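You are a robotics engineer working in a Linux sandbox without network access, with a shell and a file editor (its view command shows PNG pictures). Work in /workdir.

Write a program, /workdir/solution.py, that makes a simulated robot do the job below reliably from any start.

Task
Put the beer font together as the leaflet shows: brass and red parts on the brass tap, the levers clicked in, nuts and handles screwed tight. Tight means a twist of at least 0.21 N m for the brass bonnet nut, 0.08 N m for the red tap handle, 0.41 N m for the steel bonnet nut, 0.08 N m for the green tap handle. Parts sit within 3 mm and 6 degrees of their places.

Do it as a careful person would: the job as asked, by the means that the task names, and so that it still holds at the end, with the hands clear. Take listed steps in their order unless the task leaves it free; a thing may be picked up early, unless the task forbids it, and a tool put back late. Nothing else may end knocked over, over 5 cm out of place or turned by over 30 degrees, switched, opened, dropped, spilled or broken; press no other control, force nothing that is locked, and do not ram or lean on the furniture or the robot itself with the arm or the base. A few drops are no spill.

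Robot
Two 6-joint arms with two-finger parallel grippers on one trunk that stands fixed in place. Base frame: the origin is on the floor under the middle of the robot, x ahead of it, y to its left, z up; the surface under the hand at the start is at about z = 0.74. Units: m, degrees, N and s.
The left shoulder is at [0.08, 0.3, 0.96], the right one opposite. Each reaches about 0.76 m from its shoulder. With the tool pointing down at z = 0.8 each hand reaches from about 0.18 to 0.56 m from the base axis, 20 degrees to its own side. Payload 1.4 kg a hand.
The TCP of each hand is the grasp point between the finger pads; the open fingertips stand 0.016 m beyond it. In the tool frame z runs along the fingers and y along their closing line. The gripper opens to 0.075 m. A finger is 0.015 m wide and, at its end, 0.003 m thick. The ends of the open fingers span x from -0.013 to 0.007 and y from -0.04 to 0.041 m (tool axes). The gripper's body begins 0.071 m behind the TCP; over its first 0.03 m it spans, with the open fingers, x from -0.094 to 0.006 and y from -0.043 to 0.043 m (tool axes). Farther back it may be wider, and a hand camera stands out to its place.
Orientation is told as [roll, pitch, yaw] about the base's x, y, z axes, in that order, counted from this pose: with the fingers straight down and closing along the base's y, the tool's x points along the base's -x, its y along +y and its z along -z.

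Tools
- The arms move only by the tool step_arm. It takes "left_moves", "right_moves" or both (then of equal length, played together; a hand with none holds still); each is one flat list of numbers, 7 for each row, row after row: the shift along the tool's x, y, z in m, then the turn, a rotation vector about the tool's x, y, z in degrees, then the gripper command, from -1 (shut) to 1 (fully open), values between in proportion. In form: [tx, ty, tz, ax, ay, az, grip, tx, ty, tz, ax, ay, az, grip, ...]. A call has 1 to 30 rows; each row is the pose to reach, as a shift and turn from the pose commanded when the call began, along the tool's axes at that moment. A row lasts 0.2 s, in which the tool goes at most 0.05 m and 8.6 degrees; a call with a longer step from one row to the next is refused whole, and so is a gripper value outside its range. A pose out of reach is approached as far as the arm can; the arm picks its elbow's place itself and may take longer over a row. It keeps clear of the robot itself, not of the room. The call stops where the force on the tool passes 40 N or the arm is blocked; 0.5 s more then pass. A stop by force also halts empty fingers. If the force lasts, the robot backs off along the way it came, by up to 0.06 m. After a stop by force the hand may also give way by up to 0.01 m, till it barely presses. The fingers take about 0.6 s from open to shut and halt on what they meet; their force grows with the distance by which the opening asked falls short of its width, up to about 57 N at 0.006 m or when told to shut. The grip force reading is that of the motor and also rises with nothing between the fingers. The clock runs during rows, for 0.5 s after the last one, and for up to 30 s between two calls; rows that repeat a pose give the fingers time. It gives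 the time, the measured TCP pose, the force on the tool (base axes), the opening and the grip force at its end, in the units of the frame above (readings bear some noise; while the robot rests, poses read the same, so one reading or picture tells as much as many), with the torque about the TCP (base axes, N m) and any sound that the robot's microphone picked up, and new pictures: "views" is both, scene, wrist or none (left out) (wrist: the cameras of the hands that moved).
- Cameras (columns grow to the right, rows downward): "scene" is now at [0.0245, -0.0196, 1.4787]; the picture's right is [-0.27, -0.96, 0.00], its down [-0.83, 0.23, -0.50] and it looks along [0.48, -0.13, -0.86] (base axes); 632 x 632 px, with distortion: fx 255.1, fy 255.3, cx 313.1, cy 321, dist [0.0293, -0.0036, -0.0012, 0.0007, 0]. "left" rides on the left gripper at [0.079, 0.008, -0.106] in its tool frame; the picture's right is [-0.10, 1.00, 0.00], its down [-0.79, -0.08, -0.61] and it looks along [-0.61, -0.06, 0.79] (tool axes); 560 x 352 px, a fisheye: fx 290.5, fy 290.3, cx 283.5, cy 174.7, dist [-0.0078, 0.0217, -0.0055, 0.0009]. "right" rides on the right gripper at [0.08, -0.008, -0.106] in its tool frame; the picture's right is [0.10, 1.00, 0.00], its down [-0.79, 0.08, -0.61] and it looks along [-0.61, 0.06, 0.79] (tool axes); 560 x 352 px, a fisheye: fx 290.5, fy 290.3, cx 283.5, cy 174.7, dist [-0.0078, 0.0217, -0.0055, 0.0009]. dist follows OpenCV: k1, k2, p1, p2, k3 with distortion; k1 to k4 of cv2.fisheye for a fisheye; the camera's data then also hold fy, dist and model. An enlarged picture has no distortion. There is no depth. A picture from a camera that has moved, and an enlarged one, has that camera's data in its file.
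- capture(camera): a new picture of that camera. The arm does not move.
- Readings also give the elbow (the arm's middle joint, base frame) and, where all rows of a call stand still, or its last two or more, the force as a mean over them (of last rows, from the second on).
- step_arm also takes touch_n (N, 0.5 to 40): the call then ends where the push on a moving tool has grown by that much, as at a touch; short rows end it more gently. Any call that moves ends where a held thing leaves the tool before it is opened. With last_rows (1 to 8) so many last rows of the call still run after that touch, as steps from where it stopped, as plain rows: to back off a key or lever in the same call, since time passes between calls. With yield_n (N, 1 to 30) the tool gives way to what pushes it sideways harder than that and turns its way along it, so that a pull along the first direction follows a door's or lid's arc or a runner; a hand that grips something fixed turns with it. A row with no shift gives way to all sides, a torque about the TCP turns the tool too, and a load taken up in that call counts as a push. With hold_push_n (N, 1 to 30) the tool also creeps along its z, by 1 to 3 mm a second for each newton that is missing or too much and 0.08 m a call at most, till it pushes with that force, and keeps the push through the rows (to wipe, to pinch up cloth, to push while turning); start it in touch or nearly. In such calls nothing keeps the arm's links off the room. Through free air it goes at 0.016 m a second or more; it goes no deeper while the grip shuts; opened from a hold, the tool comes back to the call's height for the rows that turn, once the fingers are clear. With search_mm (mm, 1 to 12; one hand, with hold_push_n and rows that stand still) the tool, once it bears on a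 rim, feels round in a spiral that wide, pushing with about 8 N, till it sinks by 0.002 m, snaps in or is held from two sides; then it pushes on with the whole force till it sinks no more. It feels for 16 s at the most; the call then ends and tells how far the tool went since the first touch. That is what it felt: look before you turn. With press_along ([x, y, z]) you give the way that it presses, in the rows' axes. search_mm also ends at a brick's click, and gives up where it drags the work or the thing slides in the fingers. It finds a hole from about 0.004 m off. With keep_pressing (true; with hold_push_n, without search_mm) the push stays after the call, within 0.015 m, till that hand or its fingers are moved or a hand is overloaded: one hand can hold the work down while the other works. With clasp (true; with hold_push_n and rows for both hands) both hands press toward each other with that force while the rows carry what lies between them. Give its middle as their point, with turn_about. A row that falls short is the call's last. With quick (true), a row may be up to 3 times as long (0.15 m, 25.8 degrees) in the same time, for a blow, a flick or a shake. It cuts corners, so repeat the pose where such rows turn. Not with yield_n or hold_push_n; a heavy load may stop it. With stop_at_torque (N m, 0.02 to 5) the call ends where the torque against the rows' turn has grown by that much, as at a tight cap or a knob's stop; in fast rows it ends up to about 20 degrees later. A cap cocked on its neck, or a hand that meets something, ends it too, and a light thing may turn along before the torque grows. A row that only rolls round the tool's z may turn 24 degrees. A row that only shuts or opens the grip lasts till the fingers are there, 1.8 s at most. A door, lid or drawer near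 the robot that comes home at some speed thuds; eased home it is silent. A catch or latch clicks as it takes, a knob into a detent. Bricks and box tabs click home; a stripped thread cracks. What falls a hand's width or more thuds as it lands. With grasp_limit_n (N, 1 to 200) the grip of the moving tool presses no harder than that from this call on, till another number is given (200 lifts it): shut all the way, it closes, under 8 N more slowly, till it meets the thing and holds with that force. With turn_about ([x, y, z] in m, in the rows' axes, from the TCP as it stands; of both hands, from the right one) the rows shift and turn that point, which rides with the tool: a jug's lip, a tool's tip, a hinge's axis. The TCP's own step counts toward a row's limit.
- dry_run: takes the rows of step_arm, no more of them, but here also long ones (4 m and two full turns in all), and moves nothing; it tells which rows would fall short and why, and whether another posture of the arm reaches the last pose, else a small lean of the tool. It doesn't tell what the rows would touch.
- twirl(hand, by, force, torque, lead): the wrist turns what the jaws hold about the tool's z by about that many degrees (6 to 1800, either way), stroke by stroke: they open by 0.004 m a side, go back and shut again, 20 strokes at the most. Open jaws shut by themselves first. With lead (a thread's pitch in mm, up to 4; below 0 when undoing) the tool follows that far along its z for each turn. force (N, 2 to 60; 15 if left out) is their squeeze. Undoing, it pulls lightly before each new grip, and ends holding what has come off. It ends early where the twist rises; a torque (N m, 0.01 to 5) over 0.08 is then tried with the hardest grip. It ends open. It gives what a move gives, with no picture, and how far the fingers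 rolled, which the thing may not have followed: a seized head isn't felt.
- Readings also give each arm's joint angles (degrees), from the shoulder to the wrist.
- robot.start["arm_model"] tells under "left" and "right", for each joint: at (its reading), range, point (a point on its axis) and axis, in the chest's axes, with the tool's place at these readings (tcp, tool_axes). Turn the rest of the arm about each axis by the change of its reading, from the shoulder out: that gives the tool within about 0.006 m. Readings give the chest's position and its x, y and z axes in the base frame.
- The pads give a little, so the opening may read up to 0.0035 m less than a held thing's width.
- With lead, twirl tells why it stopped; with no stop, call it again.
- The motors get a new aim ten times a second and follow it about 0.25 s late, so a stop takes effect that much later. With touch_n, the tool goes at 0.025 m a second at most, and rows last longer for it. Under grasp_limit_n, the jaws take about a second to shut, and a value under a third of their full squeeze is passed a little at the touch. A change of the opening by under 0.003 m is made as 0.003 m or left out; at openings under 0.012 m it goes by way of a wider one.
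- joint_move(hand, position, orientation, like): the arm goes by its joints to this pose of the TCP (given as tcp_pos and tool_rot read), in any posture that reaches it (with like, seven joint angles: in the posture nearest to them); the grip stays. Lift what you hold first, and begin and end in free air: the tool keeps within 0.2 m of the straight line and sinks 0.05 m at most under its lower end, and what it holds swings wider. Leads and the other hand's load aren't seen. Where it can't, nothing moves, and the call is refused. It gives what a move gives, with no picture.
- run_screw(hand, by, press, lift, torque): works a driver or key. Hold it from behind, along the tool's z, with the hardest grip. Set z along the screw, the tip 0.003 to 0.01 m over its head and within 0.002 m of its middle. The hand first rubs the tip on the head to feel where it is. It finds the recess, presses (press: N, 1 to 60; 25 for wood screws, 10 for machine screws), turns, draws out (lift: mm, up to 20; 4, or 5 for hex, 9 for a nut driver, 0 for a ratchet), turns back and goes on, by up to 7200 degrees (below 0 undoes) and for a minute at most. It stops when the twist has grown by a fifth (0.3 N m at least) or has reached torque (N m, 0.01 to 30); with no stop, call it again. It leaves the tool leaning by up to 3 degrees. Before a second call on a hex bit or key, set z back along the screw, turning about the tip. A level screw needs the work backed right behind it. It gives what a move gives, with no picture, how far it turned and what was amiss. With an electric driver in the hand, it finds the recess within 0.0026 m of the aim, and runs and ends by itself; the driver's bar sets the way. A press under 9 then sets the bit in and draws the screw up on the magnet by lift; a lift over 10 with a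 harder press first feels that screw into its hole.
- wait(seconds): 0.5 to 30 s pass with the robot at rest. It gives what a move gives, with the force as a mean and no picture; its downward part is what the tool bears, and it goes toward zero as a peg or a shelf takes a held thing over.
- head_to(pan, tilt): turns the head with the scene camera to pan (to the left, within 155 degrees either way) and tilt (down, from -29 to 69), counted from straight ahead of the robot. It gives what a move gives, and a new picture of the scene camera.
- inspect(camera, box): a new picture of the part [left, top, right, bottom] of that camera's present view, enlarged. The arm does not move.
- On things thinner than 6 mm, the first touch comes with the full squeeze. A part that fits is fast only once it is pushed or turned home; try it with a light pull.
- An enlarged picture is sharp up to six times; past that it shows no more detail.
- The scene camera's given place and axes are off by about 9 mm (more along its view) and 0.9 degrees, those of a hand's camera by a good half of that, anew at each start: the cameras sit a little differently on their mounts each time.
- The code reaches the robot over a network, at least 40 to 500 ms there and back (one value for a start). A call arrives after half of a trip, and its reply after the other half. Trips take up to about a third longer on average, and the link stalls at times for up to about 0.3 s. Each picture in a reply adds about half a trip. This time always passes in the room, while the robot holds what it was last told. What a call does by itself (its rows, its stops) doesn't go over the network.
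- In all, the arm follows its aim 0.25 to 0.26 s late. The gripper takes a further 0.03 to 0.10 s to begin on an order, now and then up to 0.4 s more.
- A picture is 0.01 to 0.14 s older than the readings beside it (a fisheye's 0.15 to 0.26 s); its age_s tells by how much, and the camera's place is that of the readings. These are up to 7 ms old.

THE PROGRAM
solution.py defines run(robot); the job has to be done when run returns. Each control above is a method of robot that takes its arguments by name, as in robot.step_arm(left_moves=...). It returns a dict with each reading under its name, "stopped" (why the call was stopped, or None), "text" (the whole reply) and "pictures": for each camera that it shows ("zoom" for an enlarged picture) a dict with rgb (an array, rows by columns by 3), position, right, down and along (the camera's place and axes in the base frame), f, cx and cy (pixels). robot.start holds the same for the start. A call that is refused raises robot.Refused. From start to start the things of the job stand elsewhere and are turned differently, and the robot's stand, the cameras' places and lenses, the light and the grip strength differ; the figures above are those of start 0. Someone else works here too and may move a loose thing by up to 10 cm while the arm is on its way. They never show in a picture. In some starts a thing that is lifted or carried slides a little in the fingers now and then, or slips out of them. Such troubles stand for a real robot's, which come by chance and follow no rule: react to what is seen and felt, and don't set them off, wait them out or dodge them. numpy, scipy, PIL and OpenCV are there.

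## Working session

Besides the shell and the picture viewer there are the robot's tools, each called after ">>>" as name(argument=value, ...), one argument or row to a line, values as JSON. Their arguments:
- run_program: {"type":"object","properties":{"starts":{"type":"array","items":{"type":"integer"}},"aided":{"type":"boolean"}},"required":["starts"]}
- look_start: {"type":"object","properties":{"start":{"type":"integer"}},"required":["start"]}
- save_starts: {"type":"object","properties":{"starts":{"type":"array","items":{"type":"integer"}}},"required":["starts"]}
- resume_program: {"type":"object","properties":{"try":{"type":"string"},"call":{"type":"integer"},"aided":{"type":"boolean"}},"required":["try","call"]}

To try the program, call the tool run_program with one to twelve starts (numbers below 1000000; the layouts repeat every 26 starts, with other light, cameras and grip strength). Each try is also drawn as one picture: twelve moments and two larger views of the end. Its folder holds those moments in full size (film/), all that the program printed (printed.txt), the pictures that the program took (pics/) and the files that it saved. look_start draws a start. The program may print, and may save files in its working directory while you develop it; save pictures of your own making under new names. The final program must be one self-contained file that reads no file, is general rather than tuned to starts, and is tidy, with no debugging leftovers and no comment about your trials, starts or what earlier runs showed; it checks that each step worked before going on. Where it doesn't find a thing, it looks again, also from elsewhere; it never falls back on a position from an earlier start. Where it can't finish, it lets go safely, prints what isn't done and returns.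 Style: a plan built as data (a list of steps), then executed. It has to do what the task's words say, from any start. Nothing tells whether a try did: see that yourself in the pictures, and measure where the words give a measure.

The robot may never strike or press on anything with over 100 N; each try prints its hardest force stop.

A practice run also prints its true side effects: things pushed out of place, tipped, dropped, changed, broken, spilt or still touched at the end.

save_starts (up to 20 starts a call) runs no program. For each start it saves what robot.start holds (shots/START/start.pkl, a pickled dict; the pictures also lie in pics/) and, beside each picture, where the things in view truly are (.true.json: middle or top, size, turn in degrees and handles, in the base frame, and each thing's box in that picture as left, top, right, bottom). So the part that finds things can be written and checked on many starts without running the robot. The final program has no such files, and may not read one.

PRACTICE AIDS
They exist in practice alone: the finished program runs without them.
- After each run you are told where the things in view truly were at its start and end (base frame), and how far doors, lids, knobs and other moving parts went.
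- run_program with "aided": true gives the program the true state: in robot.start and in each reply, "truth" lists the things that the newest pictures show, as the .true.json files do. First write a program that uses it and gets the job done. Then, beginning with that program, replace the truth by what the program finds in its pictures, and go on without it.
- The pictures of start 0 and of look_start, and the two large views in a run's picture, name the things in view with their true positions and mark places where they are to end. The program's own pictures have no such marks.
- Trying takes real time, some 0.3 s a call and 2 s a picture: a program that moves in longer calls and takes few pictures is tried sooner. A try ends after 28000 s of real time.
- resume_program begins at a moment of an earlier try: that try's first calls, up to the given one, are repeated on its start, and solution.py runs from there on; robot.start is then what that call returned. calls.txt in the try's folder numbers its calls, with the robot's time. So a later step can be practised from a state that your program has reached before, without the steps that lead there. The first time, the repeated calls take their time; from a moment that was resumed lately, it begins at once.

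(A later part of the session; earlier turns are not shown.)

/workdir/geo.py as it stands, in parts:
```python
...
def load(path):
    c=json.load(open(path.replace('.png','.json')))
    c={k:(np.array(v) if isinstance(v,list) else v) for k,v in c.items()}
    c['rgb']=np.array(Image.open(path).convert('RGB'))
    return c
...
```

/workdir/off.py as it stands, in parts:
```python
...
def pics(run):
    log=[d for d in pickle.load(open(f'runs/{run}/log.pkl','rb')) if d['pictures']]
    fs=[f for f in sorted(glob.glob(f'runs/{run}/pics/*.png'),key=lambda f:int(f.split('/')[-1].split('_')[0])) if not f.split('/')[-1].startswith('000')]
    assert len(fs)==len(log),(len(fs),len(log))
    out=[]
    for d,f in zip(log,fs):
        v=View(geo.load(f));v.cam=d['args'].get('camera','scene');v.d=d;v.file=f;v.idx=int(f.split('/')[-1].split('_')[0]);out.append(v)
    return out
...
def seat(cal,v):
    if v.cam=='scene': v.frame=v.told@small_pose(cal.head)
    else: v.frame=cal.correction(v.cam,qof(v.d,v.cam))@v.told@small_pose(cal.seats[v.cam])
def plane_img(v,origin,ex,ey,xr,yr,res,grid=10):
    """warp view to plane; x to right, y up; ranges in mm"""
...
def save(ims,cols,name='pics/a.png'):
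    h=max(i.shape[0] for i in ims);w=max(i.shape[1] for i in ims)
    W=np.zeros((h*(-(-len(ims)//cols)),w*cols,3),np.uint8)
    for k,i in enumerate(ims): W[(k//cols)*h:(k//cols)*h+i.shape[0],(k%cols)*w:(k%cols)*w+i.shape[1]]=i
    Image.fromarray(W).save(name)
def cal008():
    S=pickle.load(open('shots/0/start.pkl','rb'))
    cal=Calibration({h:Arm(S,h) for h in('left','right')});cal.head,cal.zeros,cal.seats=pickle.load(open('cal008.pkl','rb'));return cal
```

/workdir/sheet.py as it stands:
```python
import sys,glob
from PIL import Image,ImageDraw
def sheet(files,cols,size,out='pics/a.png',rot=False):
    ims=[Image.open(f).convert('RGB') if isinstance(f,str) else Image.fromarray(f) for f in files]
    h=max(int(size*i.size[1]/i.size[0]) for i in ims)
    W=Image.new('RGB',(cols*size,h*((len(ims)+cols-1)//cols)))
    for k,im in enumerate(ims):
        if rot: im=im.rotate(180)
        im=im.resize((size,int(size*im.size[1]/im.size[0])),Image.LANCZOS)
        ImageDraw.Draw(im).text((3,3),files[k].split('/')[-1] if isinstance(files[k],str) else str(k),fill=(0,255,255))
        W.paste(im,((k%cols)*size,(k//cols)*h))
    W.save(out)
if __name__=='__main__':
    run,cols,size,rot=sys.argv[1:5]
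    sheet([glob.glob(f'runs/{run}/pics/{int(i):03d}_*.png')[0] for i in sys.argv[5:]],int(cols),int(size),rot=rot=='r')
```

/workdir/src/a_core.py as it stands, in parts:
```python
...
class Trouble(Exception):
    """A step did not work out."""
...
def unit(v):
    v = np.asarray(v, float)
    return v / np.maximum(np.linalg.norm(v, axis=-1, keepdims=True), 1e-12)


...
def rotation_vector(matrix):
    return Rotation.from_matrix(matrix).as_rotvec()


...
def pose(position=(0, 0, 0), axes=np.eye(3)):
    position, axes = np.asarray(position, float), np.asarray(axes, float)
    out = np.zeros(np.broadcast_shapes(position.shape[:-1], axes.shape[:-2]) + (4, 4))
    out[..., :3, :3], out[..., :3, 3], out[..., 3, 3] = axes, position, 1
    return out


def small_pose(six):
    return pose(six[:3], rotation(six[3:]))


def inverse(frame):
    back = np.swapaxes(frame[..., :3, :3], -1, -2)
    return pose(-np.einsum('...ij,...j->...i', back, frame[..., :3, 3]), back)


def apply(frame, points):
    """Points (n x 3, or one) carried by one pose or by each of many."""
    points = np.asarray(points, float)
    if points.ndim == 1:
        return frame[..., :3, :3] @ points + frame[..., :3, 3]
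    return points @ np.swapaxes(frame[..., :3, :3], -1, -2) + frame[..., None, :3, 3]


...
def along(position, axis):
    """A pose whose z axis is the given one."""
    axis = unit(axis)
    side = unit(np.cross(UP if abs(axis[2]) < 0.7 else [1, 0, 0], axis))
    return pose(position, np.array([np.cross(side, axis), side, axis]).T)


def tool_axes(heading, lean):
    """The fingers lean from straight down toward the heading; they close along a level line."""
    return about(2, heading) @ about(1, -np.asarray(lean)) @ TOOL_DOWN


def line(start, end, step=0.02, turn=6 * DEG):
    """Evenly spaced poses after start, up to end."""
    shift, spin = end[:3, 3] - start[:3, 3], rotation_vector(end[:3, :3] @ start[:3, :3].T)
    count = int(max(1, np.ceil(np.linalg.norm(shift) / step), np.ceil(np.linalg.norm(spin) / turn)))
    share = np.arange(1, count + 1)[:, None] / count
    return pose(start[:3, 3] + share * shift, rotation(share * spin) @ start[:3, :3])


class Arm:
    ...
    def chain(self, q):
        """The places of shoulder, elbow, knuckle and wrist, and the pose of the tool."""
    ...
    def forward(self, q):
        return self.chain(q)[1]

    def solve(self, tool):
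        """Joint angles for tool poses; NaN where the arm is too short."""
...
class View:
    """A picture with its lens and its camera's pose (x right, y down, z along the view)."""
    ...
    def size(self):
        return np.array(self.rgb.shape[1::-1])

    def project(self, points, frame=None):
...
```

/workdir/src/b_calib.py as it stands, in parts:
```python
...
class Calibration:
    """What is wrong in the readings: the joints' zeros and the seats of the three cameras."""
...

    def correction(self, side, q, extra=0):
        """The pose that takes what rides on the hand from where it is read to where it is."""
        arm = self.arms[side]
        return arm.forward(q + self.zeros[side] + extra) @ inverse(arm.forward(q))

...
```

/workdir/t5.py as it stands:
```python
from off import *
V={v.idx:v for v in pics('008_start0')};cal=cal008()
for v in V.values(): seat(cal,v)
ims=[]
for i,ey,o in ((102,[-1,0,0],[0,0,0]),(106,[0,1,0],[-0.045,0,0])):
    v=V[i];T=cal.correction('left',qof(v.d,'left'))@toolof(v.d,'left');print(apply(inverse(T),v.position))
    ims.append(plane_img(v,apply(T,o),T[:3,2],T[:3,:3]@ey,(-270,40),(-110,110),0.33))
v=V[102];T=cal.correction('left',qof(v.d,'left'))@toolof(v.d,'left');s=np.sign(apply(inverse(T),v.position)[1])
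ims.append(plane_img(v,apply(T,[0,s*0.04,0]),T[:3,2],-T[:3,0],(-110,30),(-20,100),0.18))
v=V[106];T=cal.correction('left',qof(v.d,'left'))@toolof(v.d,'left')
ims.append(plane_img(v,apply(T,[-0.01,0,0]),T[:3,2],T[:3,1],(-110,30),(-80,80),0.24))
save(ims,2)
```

View /workdir/pics/a.png

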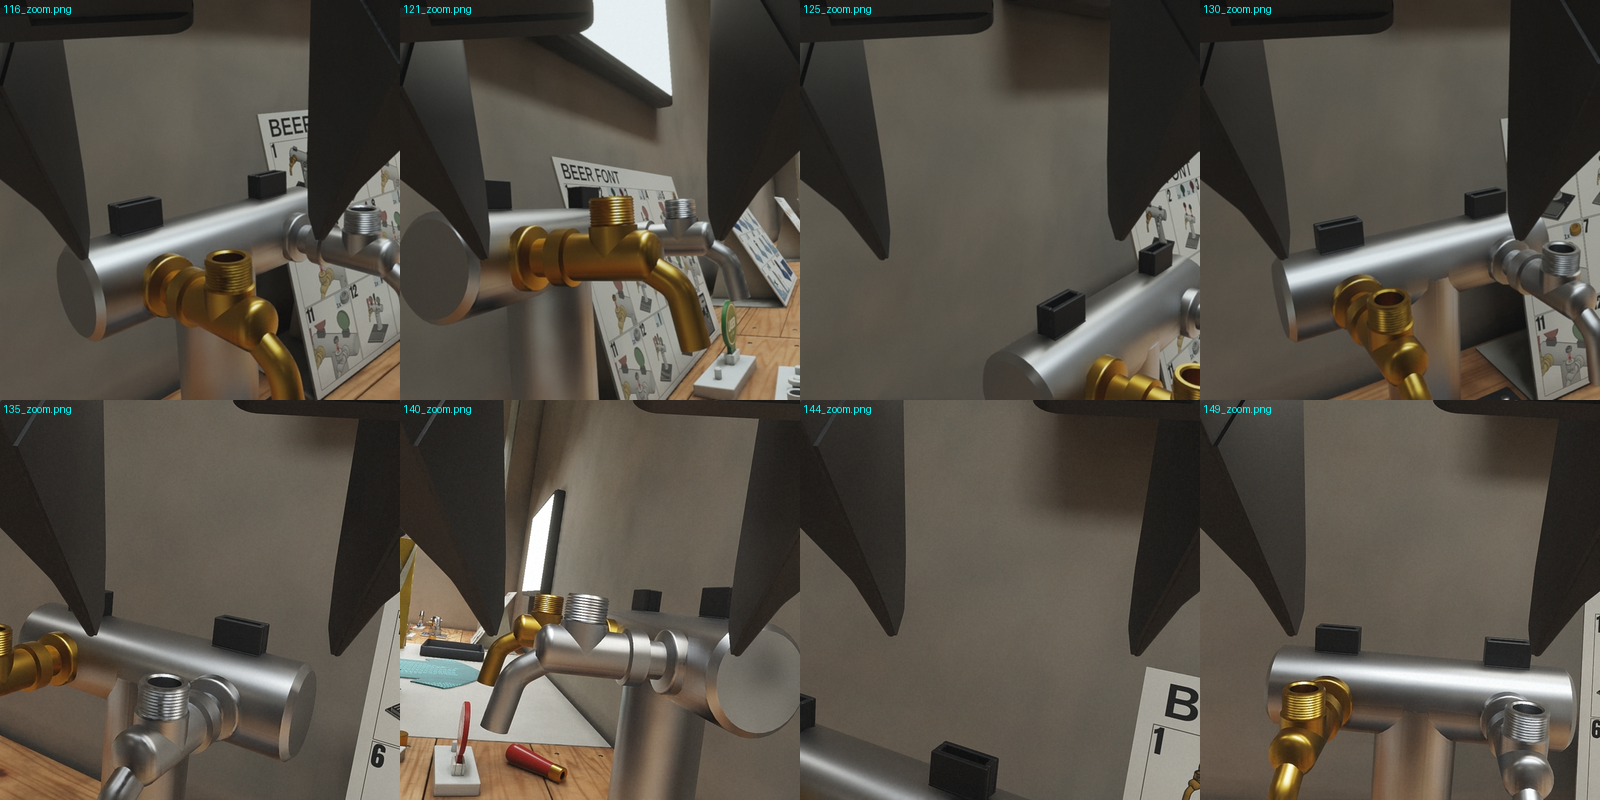

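View /workdir/start0/pics/000_scene.png

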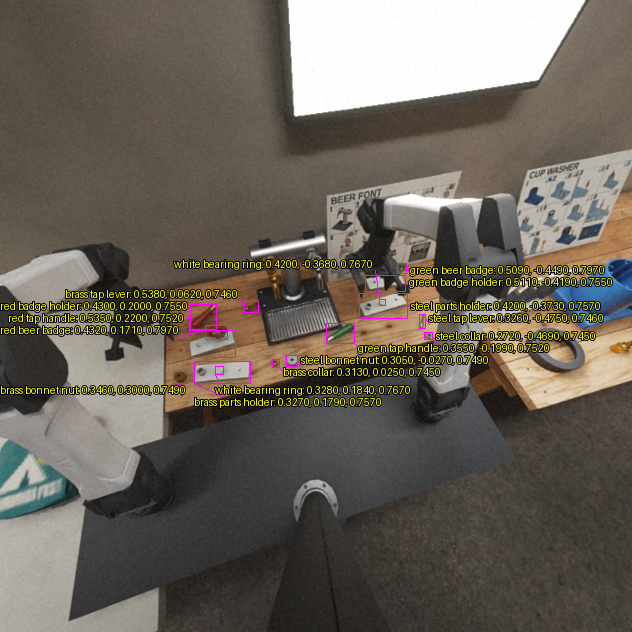

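```bash
cd /workdir && cat > t6.py <<'E'
from off import *
V={v.idx:v for v in pics('008_start0')};cal=cal008()
for v in V.values(): seat(cal,v)
ims=[]
for o,ids in (([0.478,-0.03,0.975],(116,121,130,149,140,12)),([0.478,-0.15,0.975],(116,130,135,140,149,12))):
  for i in ids:
    v=V[i];d=unit((np.array(o)-v.position)*[1,1,0]);ex=np.cross(d,UP)
    ims.append(plane_img(v,o,ex,UP,(-25,25),(-30,20),0.16,5));print(i,v.position,np.degrees(np.arctan2(d[1],d[0])))
save(ims,6)
E
python3 t6.py
```

```text
116 [0.33 0.12 1.05] -45.42099301748765
121 [0.38 0.19 0.97] -67.02246830493307
130 [0.29 0.06 1.1 ] -24.605993407247045
149 [ 0.25 -0.1   1.07] 16.304027828798432
140 [ 0.43 -0.39  0.97] 82.0880013420212
12 [0.02 0.01 1.49] -4.418344300992787
116 [0.33 0.12 1.05] -61.27621128097933
130 [0.29 0.06 1.1 ] -47.255899381033075
135 [ 0.32 -0.25  1.05] 33.34044317795241
140 [ 0.43 -0.39  0.97] 78.19705196957925
149 [ 0.25 -0.1   1.07] -13.179696773381679
12 [0.02 0.01 1.49] -18.854825280399897
```

View /workdir/pics/a.png

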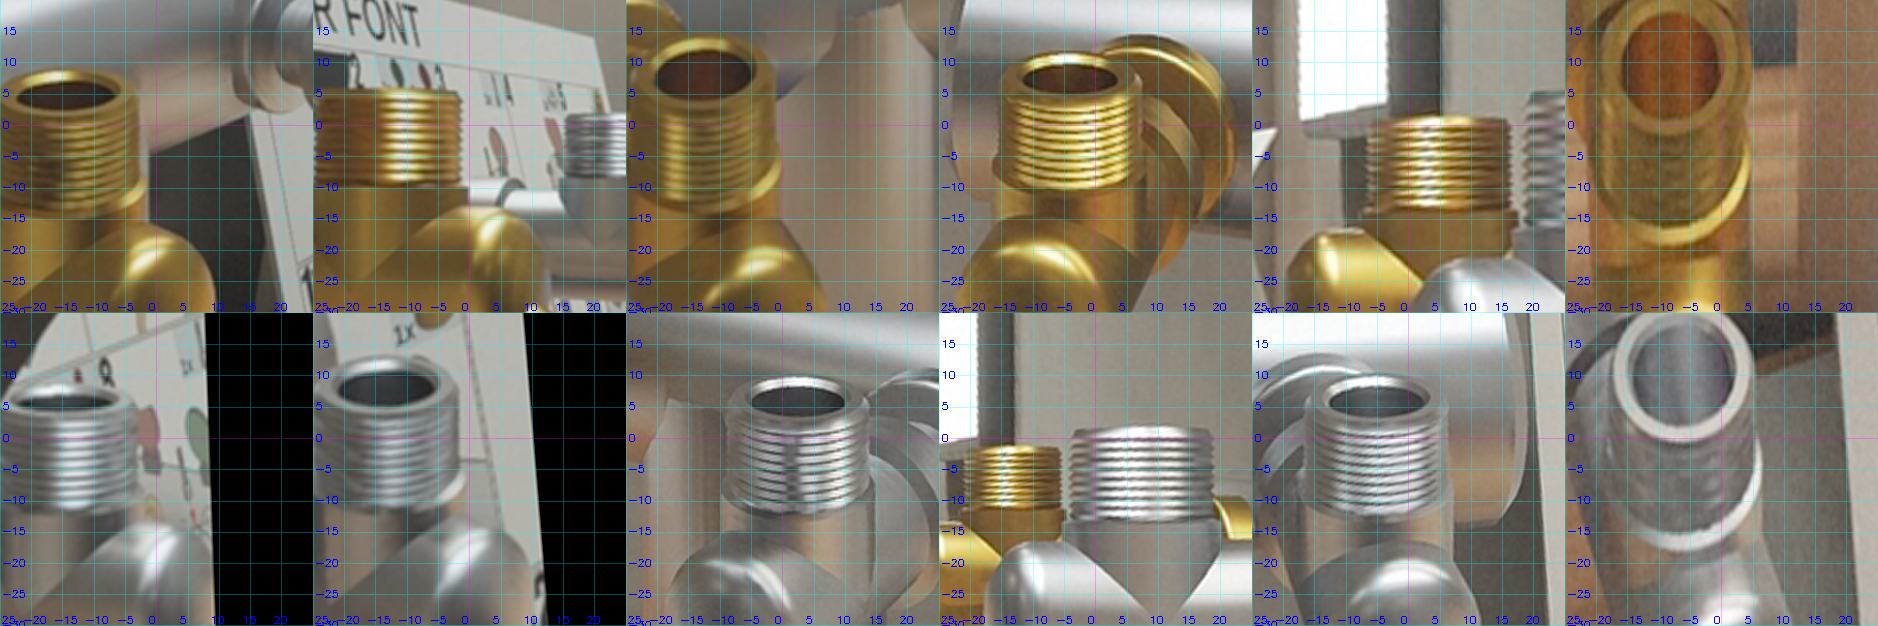

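```bash
cd /workdir && cat > t6.py <<'E'
from off import *
V={v.idx:v for v in pics('008_start0')};cal=cal008()
for v in V.values(): seat(cal,v)
ims=[]
ims.append(plane_img(V[140],[0.4845,-0.144,0.9765],[1,0,0],UP,(-80,130),(-110,40),0.25,10))
ims.append(plane_img(V[121],[0.4885,-0.021,0.9805],[1,0,0],UP,(-80,130),(-110,40),0.25,10))
ims.append(plane_img(V[149],[0.4845+0.068,-0.084,0.9765],[0,-1,0],UP,(-105,105),(-110,40),0.25,10))
ims.append(plane_img(V[12],[0.487,-0.082,0.985],[0,-1,0],[1,0,0],(-105,105),(-40,110),0.25,10))
save(ims,2)
E
python3 t6.py
```

```text
(no output)
```

View /workdir/pics/a.png

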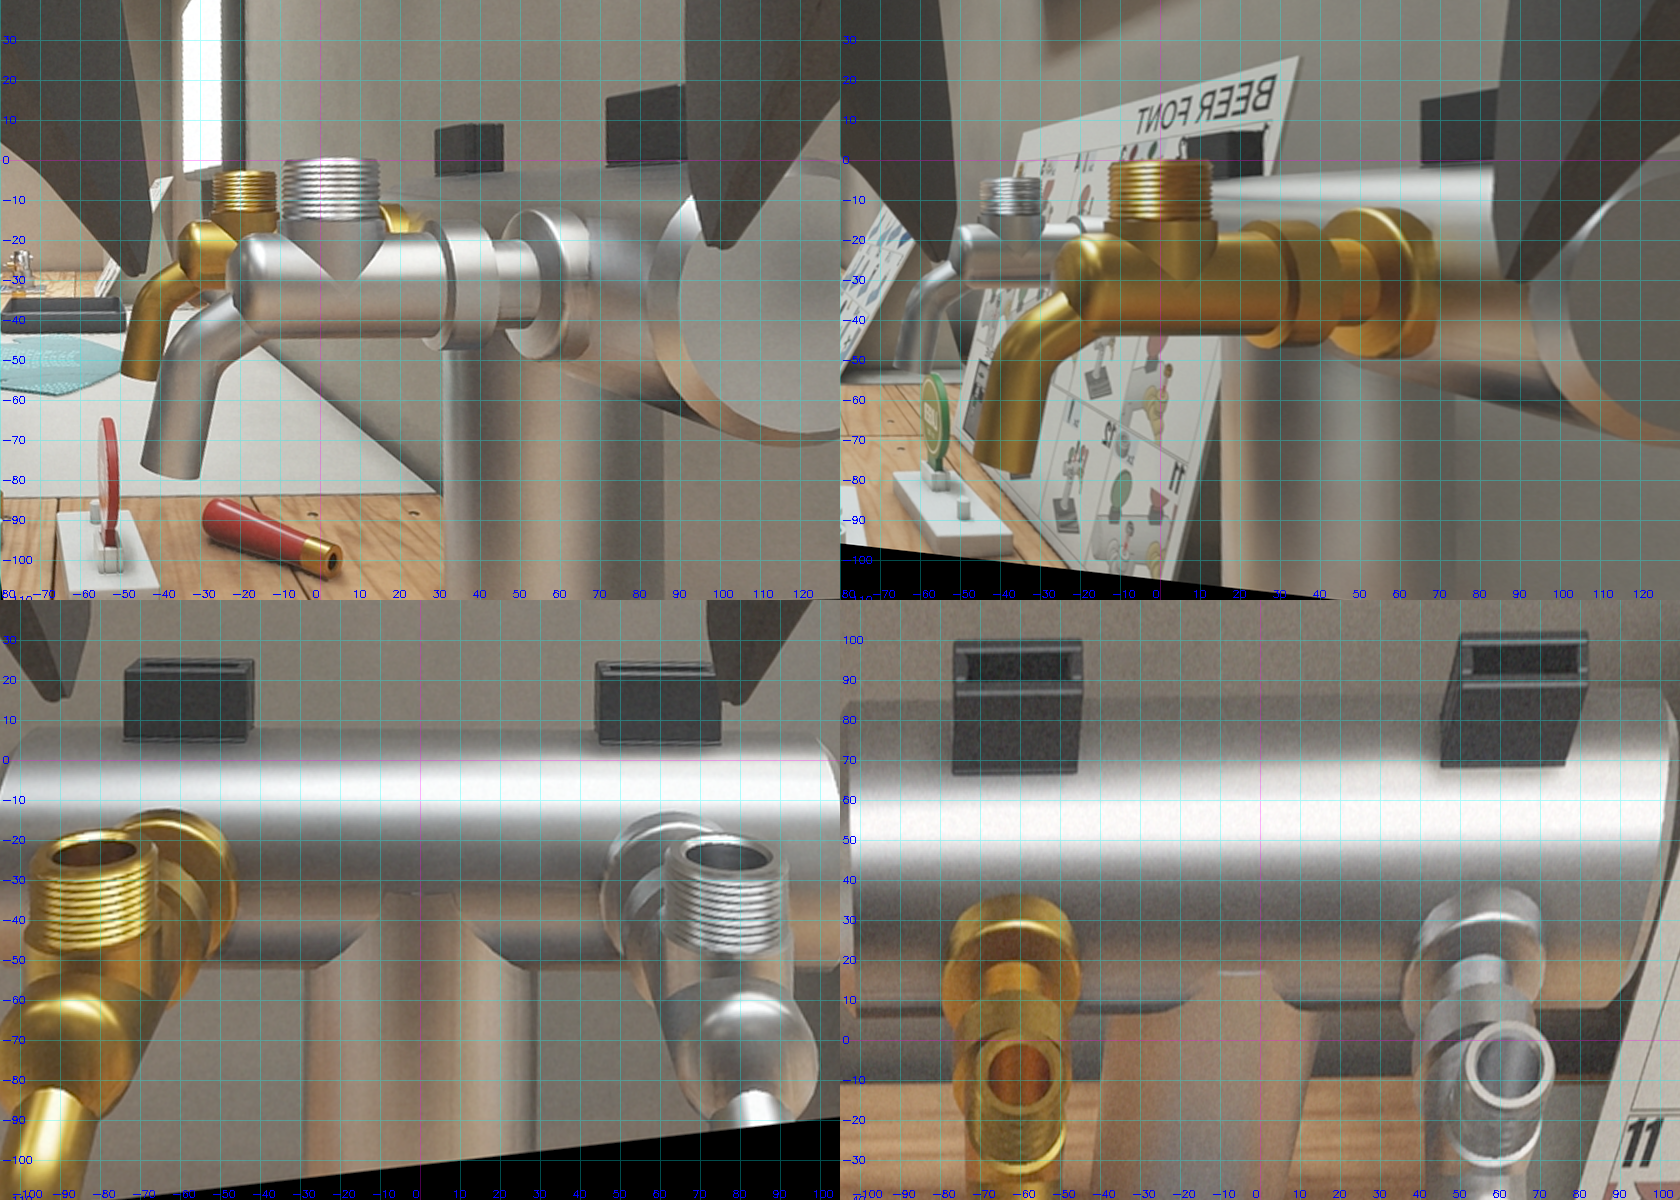

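```bash
cd /workdir && python3 t5.py && cat runs/008_start0/calls.txt | head -20; python3 -c "
import pickle
S=pickle.load(open('shots/0/start.pkl','rb'))
print(S.keys()); print(S['arm_model']['left']); print(S['text'][:1500] if 'text' in S else '')"
```

```text
[ 0.02 -0.48 -0.05]
[-0.48 -0.03 -0.05]
1 1.4 s joint_move
2 2.8 s joint_move
3 4.1 s head_to
4 4.3 s inspect
5 4.5 s inspect
6 4.7 s inspect
7 4.8 s inspect
8 5.0 s inspect
9 5.2 s inspect
10 5.4 s inspect
11 5.6 s inspect
12 5.7 s inspect
13 7.2 s joint_move
14 8.3 s wait
15 8.6 s capture
16 9.8 s joint_move
17 10.9 s wait
18 11.1 s capture
19 12.7 s joint_move
20 13.9 s wait
dict_keys(['stopped', 'text', 'clock', 'left_tcp_pos', 'left_tool_rot', 'left_contact_force', 'left_wrist_torque', 'left_finger_gap', 'left_gripper_force', 'left_joint angles', 'left_elbow', 'right_tcp_pos', 'right_tool_rot', 'right_contact_force', 'right_wrist_torque', 'right_finger_gap', 'right_gripper_force', 'right_joint angles', 'right_elbow', 'chest position', 'chest axes', 'head pan, tilt', 'pictures', 'arm_model'])
{'at': [-0.08, 26.98, 0.0, 92.69, 60.07, 90.31, -0.31], 'range': [[-148.0, 173.0], [-88.0, 118.0], [0.0, 0.0], [2.0, 175.0], [-88.0, 88.0], [2.0, 178.0], [-118.0, 118.0]], 'point': [[0.06, 0.3, -0.0409], [0.08, 0.3, 0.0], [0.08, 0.3, 0.0], [0.1998, 0.3002, 0.2353], [0.4423, 0.3005, 0.1661], [0.4822, 0.3006, 0.0923], [0.4429, 0.3007, 0.0568]], 'axis': [[0.0, 0.0, -1.0], [-0.0014, 1.0, 0.0], [0.0, 0.0, 0.0], [-0.0014, 1.0, 0.0], [-0.0014, 1.0, 0.0], [1.0, 0.0014, 0.0047], [-0.0046, -0.0054, 1.0]], 'slides': [False, False, False, False, False, False, False], 'tcp': [0.3995, 0.3016, -0.0744], 'tool_axes': [[-1.0, 0.0041, -0.0046], [0.0041, 1.0, 0.0055], [0.0046, 0.0054, -1.0]]}
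clock: 0.0
left_tcp_pos: [0.3994, 0.3015, 0.8855]
left_tool_rot: [0.3, -0.3, -0.2]
left_contact_force: [-0.2, 0.2, -0.8]
left_wrist_torque: [0.0, 0.04, 0.02]
left_finger_gap: 0.0749
left_gripper_force: 0.1
left_joint angles: [-0.1, 27.0, 0.0, 92.7, 60.1, 90.3, -0.3]
left_elbow: [0.2, 0.3, 1.195]
right_tcp_pos: [0.3975, -0.3012, 0.885]
right_tool_rot: [-0.3, 0.3, 0.2]
right_contact_force: [-0.3, -0.2, 0.2]
right_wrist_torque: [0.0, -0.01, -0.02]
right_finger_gap: 0.0749
right_gripper_force: 0.0
right_joint angles: [0.0, 27.1, 0.0, 92.8, 60.4, 90.3, -0.2]
right_elbow: [0.1998, -0.2999, 1.195]
chest position: [0.0001, -0.0001, 0.96]
chest axes: [[1.0, 0.0, 0.0], [0.0, 1.0, 0.0], [0.0, 0.0, 1.0]]
head pan, tilt: [-15.5, 59.9]
```

View /workdir/pics/a.png

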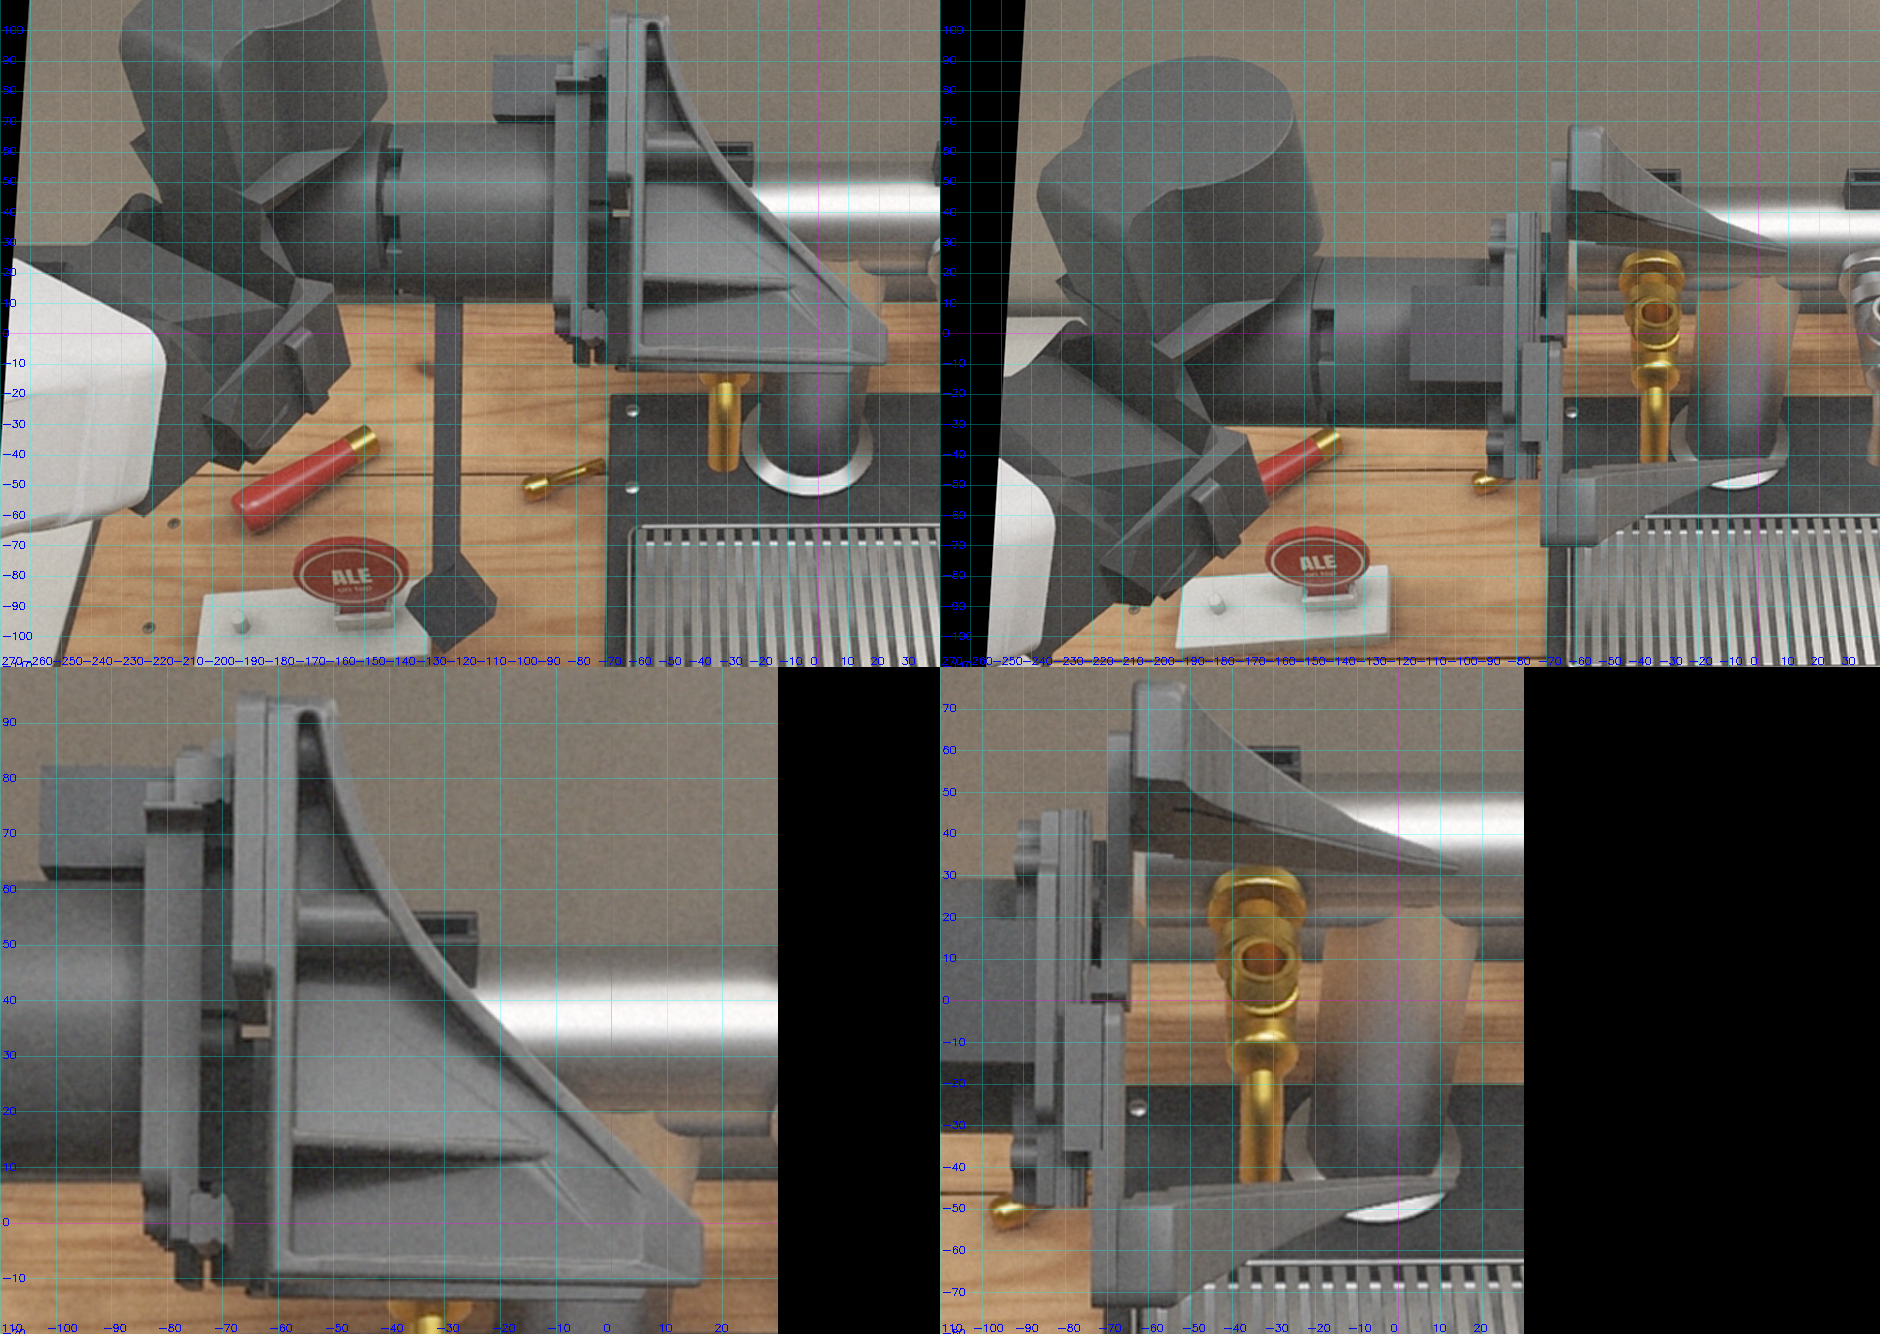

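```bash
cd /workdir && cat > src/c_motion.py <<'E'


# ---------------------------------------------------------------------------------------------- motion

@dataclass
class Solid:
    """A box with rounded edges; with two zero sides it is a rod."""
    frame: np.ndarray
    half: np.ndarray
    radius: float = 0.0

    def distance(self, points):
        over = abs((points - self.frame[:3, 3]) @ self.frame[:3, :3]) - self.half
        return np.linalg.norm(np.maximum(over, 0), axis=-1) + np.minimum(over.max(-1), 0) - self.radius


def block(frame, low, high, radius=0.0):
    """A solid between two corners, given in millimetres in a frame."""
    low, high = np.multiply(low, MM), np.multiply(high, MM)
    return Solid(frame @ pose((low + high) / 2), np.maximum((high - low) / 2 - radius * MM, 0), radius * MM)


def rod(frame, start, end, radius):
    start, end = np.multiply(start, MM), np.multiply(end, MM)
    return Solid(frame @ along((start + end) / 2, end - start), np.array([0, 0, np.linalg.norm(end - start) / 2]), radius * MM)


def gripper_balls(gap):
    """Rows of x, y, z and radius in the tool's axes that stand for the gripper and its camera."""
    fingers = [(x, way * (gap / MM / 2 + y), z, 0)
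               for z, back, thick in ((16, -5, 2), (10, -12, 4), (3, -18, 6), (-5, -25, 8), (-14, -34, 11),
                                      (-25, -45, 17), (-38, -62, 25), (-50, -99, 36), (-67, -99, 36))
               for x in np.linspace(7, back, 2 + int(-back / 14)) for y in (0, thick) for way in (1, -1)]
    palm = [(x, y, -80, 13) for x in (-88, -58, -28, -4) for y in (-34, -12, 12, 34)]
    motor = [(-44, 0, z, 32) for z in (-110, -140, -170)]
    camera = [(x, 0, -124, 10) for x in (0, 20, 40, 60)] + [(85, y, -120, 17) for y in (-9, 9)]
    return np.array(fingers + palm + motor + camera) * MM


def least_distance(points, radii, solids):
    """For each set of balls, how far it stays from all solids."""
    least = np.full(points.shape[:-2], 0.1)
    low, high = points.min(-2) - 0.1, points.max(-2) + 0.1
    for solid in solids:
        extent = abs(solid.frame[:3, :3]) @ solid.half + solid.radius
        near = ((solid.frame[:3, 3] + extent > low) & (solid.frame[:3, 3] - extent < high)).all(-1)
        least[near] = np.minimum(least[near], (solid.distance(points[near]) - radii).min(-1))
    return least


class Link:
    """The robot's controls, with the newest of each reading kept."""

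    def __init__(self, robot):
        self.robot = robot
        self.readings = dict(robot.start)

    def call(self, control, **arguments):
        reply = getattr(self.robot, control)(**arguments)
        self.readings.update(reply)
        return reply


class Hand:
    """One arm with its gripper and camera. Poses given and returned are true ones, not the motors' readings."""

    def __init__(self, link, side, calibration):
        self.link, self.side, self.calibration = link, side, calibration
        self.arm = calibration.arms[side]
        self.grip = 1.0

    def reading(self, name):
        return np.array(self.link.readings[f'{self.side}_{name}'], float)

    @property
    def q(self):
        return np.radians(self.reading('joint angles'))[Arm.JOINTS]

    @property
    def read(self):
        return pose(self.reading('tcp_pos'), Rotation.from_euler('xyz', self.reading('tool_rot'), degrees=True).as_matrix() @ TOOL_DOWN)

    @property
    def tool(self):
        return self.calibration.correction(self.side, self.q) @ self.read

    @property
    def gap(self):
        return float(self.reading('finger_gap'))

    def joints(self, tools):
        """The motors' angles that bring the tool to these poses."""
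        q = self.arm.solve(tools)
        return q - self.calibration.error(self.side, q)

    def tools(self, q):
        return self.arm.forward(q + self.calibration.error(self.side, q))

    def slack(self, tools):
        return self.arm.slack(self.joints(tools))

    def clearance(self, tools, gap, solids, load=None):
        """How far gripper, forearm and load stay from the solids at each pose."""
        balls = gripper_balls(gap) if load is None else np.r_[gripper_balls(gap), load]
        places = self.arm.chain(np.nan_to_num(self.arm.solve(tools)))[0]
        shares = np.array([[0, 0, 0, 1], [0, 0, 1, 0], [0, 0.25, 0.75, 0], [0, 0.5, 0.5, 0], [0, 1, 0, 0]])
        points = np.concatenate([apply(tools, balls[:, :3]), shares @ places], -2)
        return least_distance(points, np.r_[balls[:, 3], [0.055] * len(shares)], solids)

    def follow(self, tools, **options):
        """Pass through the poses, a row each; returns the last reply."""
        q = self.joints(np.reshape(tools, (-1, 4, 4)))
        if np.isnan(q).any():
            raise Trouble('a pose is out of reach')
        aims, start = self.arm.forward(q), self.arm.forward(self.joints(self.tool))
        for first in range(0, len(aims), 30):
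            steps = inverse(start) @ aims[first:first + 30]
            rows = np.c_[steps[:, :3, 3], np.degrees(rotation_vector(steps[:, :3, :3])), np.full(len(steps), self.grip)]
            reply = self.link.call('step_arm', **{f'{self.side}_moves': rows.ravel().tolist()}, **options)
            if reply['stopped']:
                break
            start = aims[first:first + 30][-1]
        return reply

    def move(self, goal, step=0.02, **options):
        return self.follow(line(self.tool, goal, step), **options)

    def settle(self, goal, within=1 * MM, tries=3):
        """Go to a pose nearby and make up for the joints' softness."""
        for _ in range(tries):
            miss = inverse(self.tool) @ goal
            if np.linalg.norm(miss[:3, 3]) < within and np.linalg.norm(rotation_vector(miss[:3, :3])) < 1 * DEG:
                break
            if self.move(goal)['stopped']:
                raise Trouble('the hand met something')

    def hold_still(self, rows=1, **options):
        return self.link.call('step_arm', **{f'{self.side}_moves': [0, 0, 0, 0, 0, 0, self.grip] * rows}, **options)

    def open(self, gap):
        self.grip = float(np.clip(2 * gap / FULL_GAP - 1, -1, 1))
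        self.hold_still(2)

    def squeeze(self, force):
        self.grip = -1.0
        self.hold_still(3, grasp_limit_n=force)

    def route(self, goal, gap, solids, load=None, margin=0.012):
        """Poses along a free way to the goal: straight in the joints, else by one or two waypoints."""
        start, end = self.q, self.joints(goal)
        margin = min(margin, self.clearance(self.tools(np.array([start, end])), gap, solids, load).min() - 2 * MM)
        high = np.array([[0, -25, 100, 45, 90, 0], [0, 5, 70, 45, 90, 0]]) * DEG
        drawn_in = np.array([1, 0, 0, 0, 1, 1], bool)
        ways = [[start, end]]
        for share, other, top in itertools.product((0, 0.15, 0.3, 0.6, 1), (0, 0.15, 0.3, 0.6, 1), high):
            ways.append([start] + [q + s * (np.where(drawn_in, q, top) - q) for q, s in ((start, share), (end, other)) if s] + [end])
        for way in sorted(ways, key=lambda w: abs(np.diff(w, axis=0)).max(1).sum()):
            q = np.concatenate([np.linspace(a, b, 2 + int(abs(b - a).sum() / (4 * DEG)))[1:] for a, b in zip(way, way[1:])])
            tools = self.tools(q)
            if self.clearance(tools, gap, solids, load).min() >= margin:
                return thin_out(self.tool, tools)
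        return None

    def look(self, point=None, half=0.05):
        """A picture from the hand's camera: all of its view, or what lies within half of a point."""
        correction = self.calibration.correction(self.side, self.q)
        if point is None:
            view = View(self.link.call('capture', camera=self.side)['pictures'][self.side])
            self.lens, self.mount = view, inverse(self.read) @ view.told
        else:
            box = zoom_box(self.lens, self.camera(self.tool), point, half)
            view = View(self.link.call('inspect', camera=self.side, box=box)['pictures']['zoom'])
        told = self.read @ self.mount
        view.frame = correction @ told @ small_pose(self.calibration.seats[self.side]) @ inverse(told) @ view.told
        return view

    def camera(self, tools):
        return tools @ self.mount @ small_pose(self.calibration.seats[self.side])


def thin_out(start, tools, step=0.04, turn=8 * DEG):
    """As few of the closely spaced poses as a row's limits allow."""
    kept = [start]
    for tool, following in zip(tools, tools[1:]):
        change = inverse(kept[-1]) @ following
        if np.linalg.norm(change[:3, 3]) > step or np.linalg.norm(rotation_vector(change[:3, :3])) > turn:
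            kept.append(tool)
    return np.array(kept[1:] + [tools[-1]])


def zoom_box(lens, frame, point, half):
    middle = lens.project(np.asarray(point, float), frame)
    reach = min(lens.focal[0] * half / np.linalg.norm(point - frame[:3, 3]), lens.size.min() / 2 - 1)
    middle = np.clip(middle, reach, lens.size - 1 - reach)
    return [int(round(v)) for v in (*(middle - reach), *(middle + reach))]
E
python3 - <<'E'
import json,glob
import numpy as np
for i in (115,116,120,121):
    for f in glob.glob(f'/workdir/runs/008_start0/pics/{i}_*.json'): print(f,json.load(open(f)))
print(sorted(glob.glob('/workdir/runs/008_start0/pics/11*.png')))
E
sed -n 1,200p t4.py
```

```text
/workdir/runs/008_start0/pics/115_left.json {'position': [0.3285, 0.1107, 1.0504], 'right': [0.6343, 0.7706, 0.0623], 'down': [0.1254, -0.1821, 0.9752], 'along': [0.7628, -0.6108, -0.2121], 'f': 290.5, 'cx': 283.5, 'cy': 174.7, 'fy': 290.3, 'dist': [-0.0078, 0.0217, -0.0055, 0.0009], 'model': 'fisheye', 'age_s': 0.235}
/workdir/runs/008_start0/pics/116_zoom.json {'position': [0.3285, 0.1107, 1.0504], 'right': [0.6343, 0.7706, 0.0623], 'down': [0.1254, -0.1821, 0.9752], 'along': [0.7628, -0.6108, -0.2121], 'f': 629.9, 'cx': 275.7, 'cy': 279.0, 'age_s': 0.234}
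/workdir/runs/008_start0/pics/120_left.json {'position': [0.3806, 0.179, 0.9655], 'right': [0.8881, 0.4541, 0.0707], 'down': [-0.0807, 0.0025, 0.9967], 'along': [0.4524, -0.8909, 0.0389], 'f': 290.5, 'cx': 283.5, 'cy': 174.7, 'fy': 290.3, 'dist': [-0.0078, 0.0217, -0.0055, 0.0009], 'model': 'fisheye', 'age_s': 0.235}
/workdir/runs/008_start0/pics/121_zoom.json {'position': [0.3806, 0.179, 0.9655], 'right': [0.8881, 0.4541, 0.0707], 'down': [-0.0807, 0.0025, 0.9967], 'along': [0.4524, -0.8909, 0.0389], 'f': 629.9, 'cx': 275.7, 'cy': 279.0, 'age_s': 0.227}
['/workdir/runs/008_start0/pics/110_zoom.png', '/workdir/runs/008_start0/pics/115_left.png', '/workdir/runs/008_start0/pics/116_zoom.png']
from off import *
V=pics('008_start0');S=pickle.load(open('shots/0/start.pkl','rb'))
cal=Calibration({h:Arm(S,h) for h in('left','right')})
tiles=[v for v in V if 4<=v.idx<=11]
t=time.time();bench=BenchMap(tiles,(0.22,-0.62),(0.72,0.4),0.001);print(time.time()-t)
for v in V:
    if v.model=='fisheye' and v.idx<100:
        s=sight_bench(bench,v);print(v.idx,s and len(s[0]),end='; ')
        if s: cal.bench_sights.append((v.cam,qof(v.d,v.cam),v,*s))
print(time.time()-t)
def rep():
    print(cal.fit(tiles[0].told),time.time()-t);k=np.r_[[1000]*3,[1/DEG]*3]
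    H=tiles[0].told@small_pose(cal.head)
    print('head',cal.head*k,(H[:3,3]-tiles[0].told[:3,3])*1000)
    for h in cal.arms: print(h,cal.zeros[h]/DEG,cal.seats[h]*k)
rep();print(cal.plays/DEG)
for v in V:
    if v.idx in(45,48,87,89):
        h=v.cam;s=sight_fingertips([v],toolof(v.d,h),v.d[h+'_finger_gap']);tips=apply(toolof(v.d,h),fingertips(v.d[h+'_finger_gap']))
        print(v.idx,v.focal,v.d[h+'_finger_gap'],s if s is None else s.ravel(),v.project(tips,v.told@small_pose(cal.seats[h])).ravel())
        if s is not None and v.idx in (45,87): cal.finger_sights.append((h,v,tips,s))
rep()
pickle.dump((cal.head,cal.zeros,cal.seats),open('cal008.pkl','wb'))
```

```bash
cd /workdir && for f in runs/008_start0/pics/003_scene.json runs/008_start0/pics/004_zoom.json runs/008_start0/pics/011_zoom.json runs/008_start0/pics/048_zoom.json runs/008_start0/pics/049_zoom.json; do cat $f | tr -d ' \n'; echo; done
```

```text
{"position":[0.0269,-0.0,1.4784],"right":[-0.0007,-1.0,0.0],"down":[-0.8666,0.0006,-0.499],"along":[0.499,-0.0004,-0.8666],"f":255.1,"cx":313.1,"cy":321.0,"fy":255.3,"dist":[0.0293,-0.0036,-0.0012,0.0007,0],"model":"radial","age_s":0.045}
{"position":[0.0269,-0.0,1.4784],"right":[-0.0006,-1.0,0.0],"down":[-0.8666,0.0005,-0.499],"along":[0.499,-0.0003,-0.8666],"f":1926.6,"cx":850.5,"cy":533.7,"age_s":0.054}
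{"position":[0.0269,-0.0,1.4784],"right":[-0.0006,-1.0,0.0],"down":[-0.8666,0.0005,-0.499],"along":[0.499,-0.0003,-0.8666],"f":1709.0,"cx":-668.1,"cy":132.7,"age_s":0.046}
{"position":[0.281,0.3089,1.0059],"right":[0.1007,0.9949,0.0003],"down":[0.787,-0.0798,0.6118],"along":[0.6087,-0.0614,-0.791],"f":608.8,"cx":275.6,"cy":199.4,"age_s":0.236}
cat: runs/008_start0/pics/049_zoom.json: No such file or directory
```

```bash
cd /workdir && python3 - <<'E'
s=open('src/c_motion.py').read()
a=s.index("    def look(self"); b=s.index("    def camera(self")
s=s[:a]+'''    def look(self, point=None, half=0.05):
        """A picture from the hand's camera: all of its view, or what lies within half of a point."""
        if point is None:
            view = View(self.link.call('capture', camera=self.side)['pictures'][self.side])
        else:
            box = zoom_box(self.lens, self.camera(self.tool), point, half)
            view = View(self.link.call('inspect', camera=self.side, box=box)['pictures']['zoom'])
        view.frame = self.camera(self.tool)
        return view

'''+s[b:]
s=s.replace("        self.grip = 1.0\n","        self.grip = 1.0\n        self.lens = View(link.readings['pictures'][side])\n        self.mount = inverse(self.read) @ self.lens.told\n")
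open('src/c_motion.py','w').write(s)
s=open('src/b_calib.py').read()
s=s.replace('''    def correction(self, side, q, extra=0):''','''    def error(self, side, q):
        """By how much the joints stand off their readings."""
        return self.zeros[side]

    def correction(self, side, q, extra=0):''').replace("arm.forward(q + self.zeros[side] + extra)","arm.forward(q + self.error(side, q) + extra)")
open('src/b_calib.py','w').write(s)
E
cat > dev.py <<'E'

# ---- dev helpers
import pickle
np.set_printoptions(precision=1,suppress=True,linewidth=200)
LOG=[];TRUTH={}
_call=Link.call
def _logged(self,control,**a):
    r=_call(self,control,**a)
    d={k:v for k,v in self.readings.items() if k not in('pictures','arm_model')}
    d['pictures']={c:{k:v for k,v in p.items() if k!='rgb'} for c,p in r.get('pictures',{}).items()}
    d['call']=control;d['args']=a;d['n']=len(LOG)+1;LOG.append(d)
    return r
Link.call=_logged
def savelog(): pickle.dump(LOG,open('log.pkl','wb'))
def thing(link,name,near=None):
    c=[t for t in link.readings.get('truth',[]) if t['name']==name]
    if near is not None: c.sort(key=lambda t:np.linalg.norm(np.array(t['centre'])-near))
    return c[0] if c else None
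def tell(link,name,near=None):
    t=thing(link,name,near);print('     truth',name,t and (t['centre'],t['yaw'],t['tilt'],t['foot_top_z']));return t
def show(h,tag='',ref=np.zeros(3)):
    r=h.link.readings;T=h.tool
    print(len(LOG),tag,(T[:3,3]-ref)*1000,'F',h.reading('contact_force'),'T',np.round(h.reading('wrist_torque'),2).tolist(),'gap %.1f'%(h.gap*1000),h.reading('gripper_force'),r['stopped'] or '',sound(r))
def sound(r): return ' '.join(l for l in r['text'].split('\n') if not l.startswith(('left_','right_','clock','chest','head pan')))[:300]
def rig(robot,k=0):
    S=pickle.load(open(f'/workdir/shots/{k}/start.pkl','rb'))
    cal=Calibration({h:Arm(S,h) for h in('left','right')});cal.head,cal.zeros,cal.seats=pickle.load(open(f'/workdir/cals/{k}.pkl','rb'))
    link=Link(robot);now=link.readings;link.readings=dict(S)
    hands={h:Hand(link,h,cal) for h in cal.arms};link.readings={**S,**now}
    for h in hands.values(): h.grip=1.0
    return link,hands['left'],hands['right']
def font0(centre=(0.487,-0.082,0.979)):
    F=pose(centre);S=[block(pose([0,0,TABLE]),(-300,-1500,-100),(1500,1500,0)),block(F,(-112,-133,-240),(125,117,-215)),rod(F,(88,0,-240),(88,0,-31),30),rod(F,(88,-80,-31),(88,80,-31),34)]
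    for y in(60,-60):
        S+=[rod(F,(-13,y,-31),(60,y,-31),14),rod(F,(-20,y,-37),(-35,y,-55),8),rod(F,(-35,y,-55),(-41,y,-75),8),block(F,(-12,y-12,-31),(12,y+12,0),5),block(F,(81,y-16,-5),(95,y+16,16))]
    return S
def goto(h,T,solids,gap=None,load=None):
    way=h.route(T,h.gap if gap is None else gap,solids,load)
    if way is None: raise Trouble('no route')
    r=h.follow(way)
    if r['stopped']: raise Trouble('stopped '+r['stopped'])
def run(robot):
    try: main(robot)
    finally: savelog()
E
cat > mk.sh <<'E'
#!/bin/bash
cat src/[a-x]_*.py dev.py $1 > solution.py
E
mkdir -p cals; cp cal008.pkl cals/0.pkl
cat > e4.py <<'E'
def main(robot):
    link,L,R=rig(robot)
    S=font0()
    T={t['name']:t for t in robot.start['truth']}
    S+=[block(pose(T[n]['centre']),(-60,-80,-60),(60,80,45)) for n in('red beer badge','green beer badge')]
    for h,n,hd,ln,half in ((L,'brass tap lever',-40,5,0.04),(L,'brass tap lever',-70,30,0.04),(L,'brass bonnet nut',0,-10,0.025),(L,'brass bonnet nut',0,40,0.025),(L,'brass collar',-50,-15,0.02),(L,'brass collar',-50,40,0.02),
                      (L,'red tap handle',-50,0,0.06),(L,'red tap handle',0,30,0.06),(R,'steel tap lever',0,-10,0.04),(R,'steel tap lever',-70,-10,0.04),(R,'steel collar',-40,35,0.02),(R,'green tap handle',40,-10,0.06)):
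        c=np.array(T[n]['centre']);A=tool_axes(hd*DEG,ln*DEG)
        for back in (0.035,0.06,0.09,0.13):
            G=pose(c-A@[-0.02,0,back],A)
            if h.slack(G)>0.03 and h.clearance(G[None],0.075,S)[0]>0.015: break
        else: print('skip',n);continue
        try: goto(h,G,S)
        except Trouble as e: print(e);continue
        show(h,n,G[:3,3]);h.settle(G);show(h,'settled',G[:3,3]);link.call('wait',seconds=0.5);h.look(c,half)
E
./mk.sh e4.py
```

```text
(no output)
```

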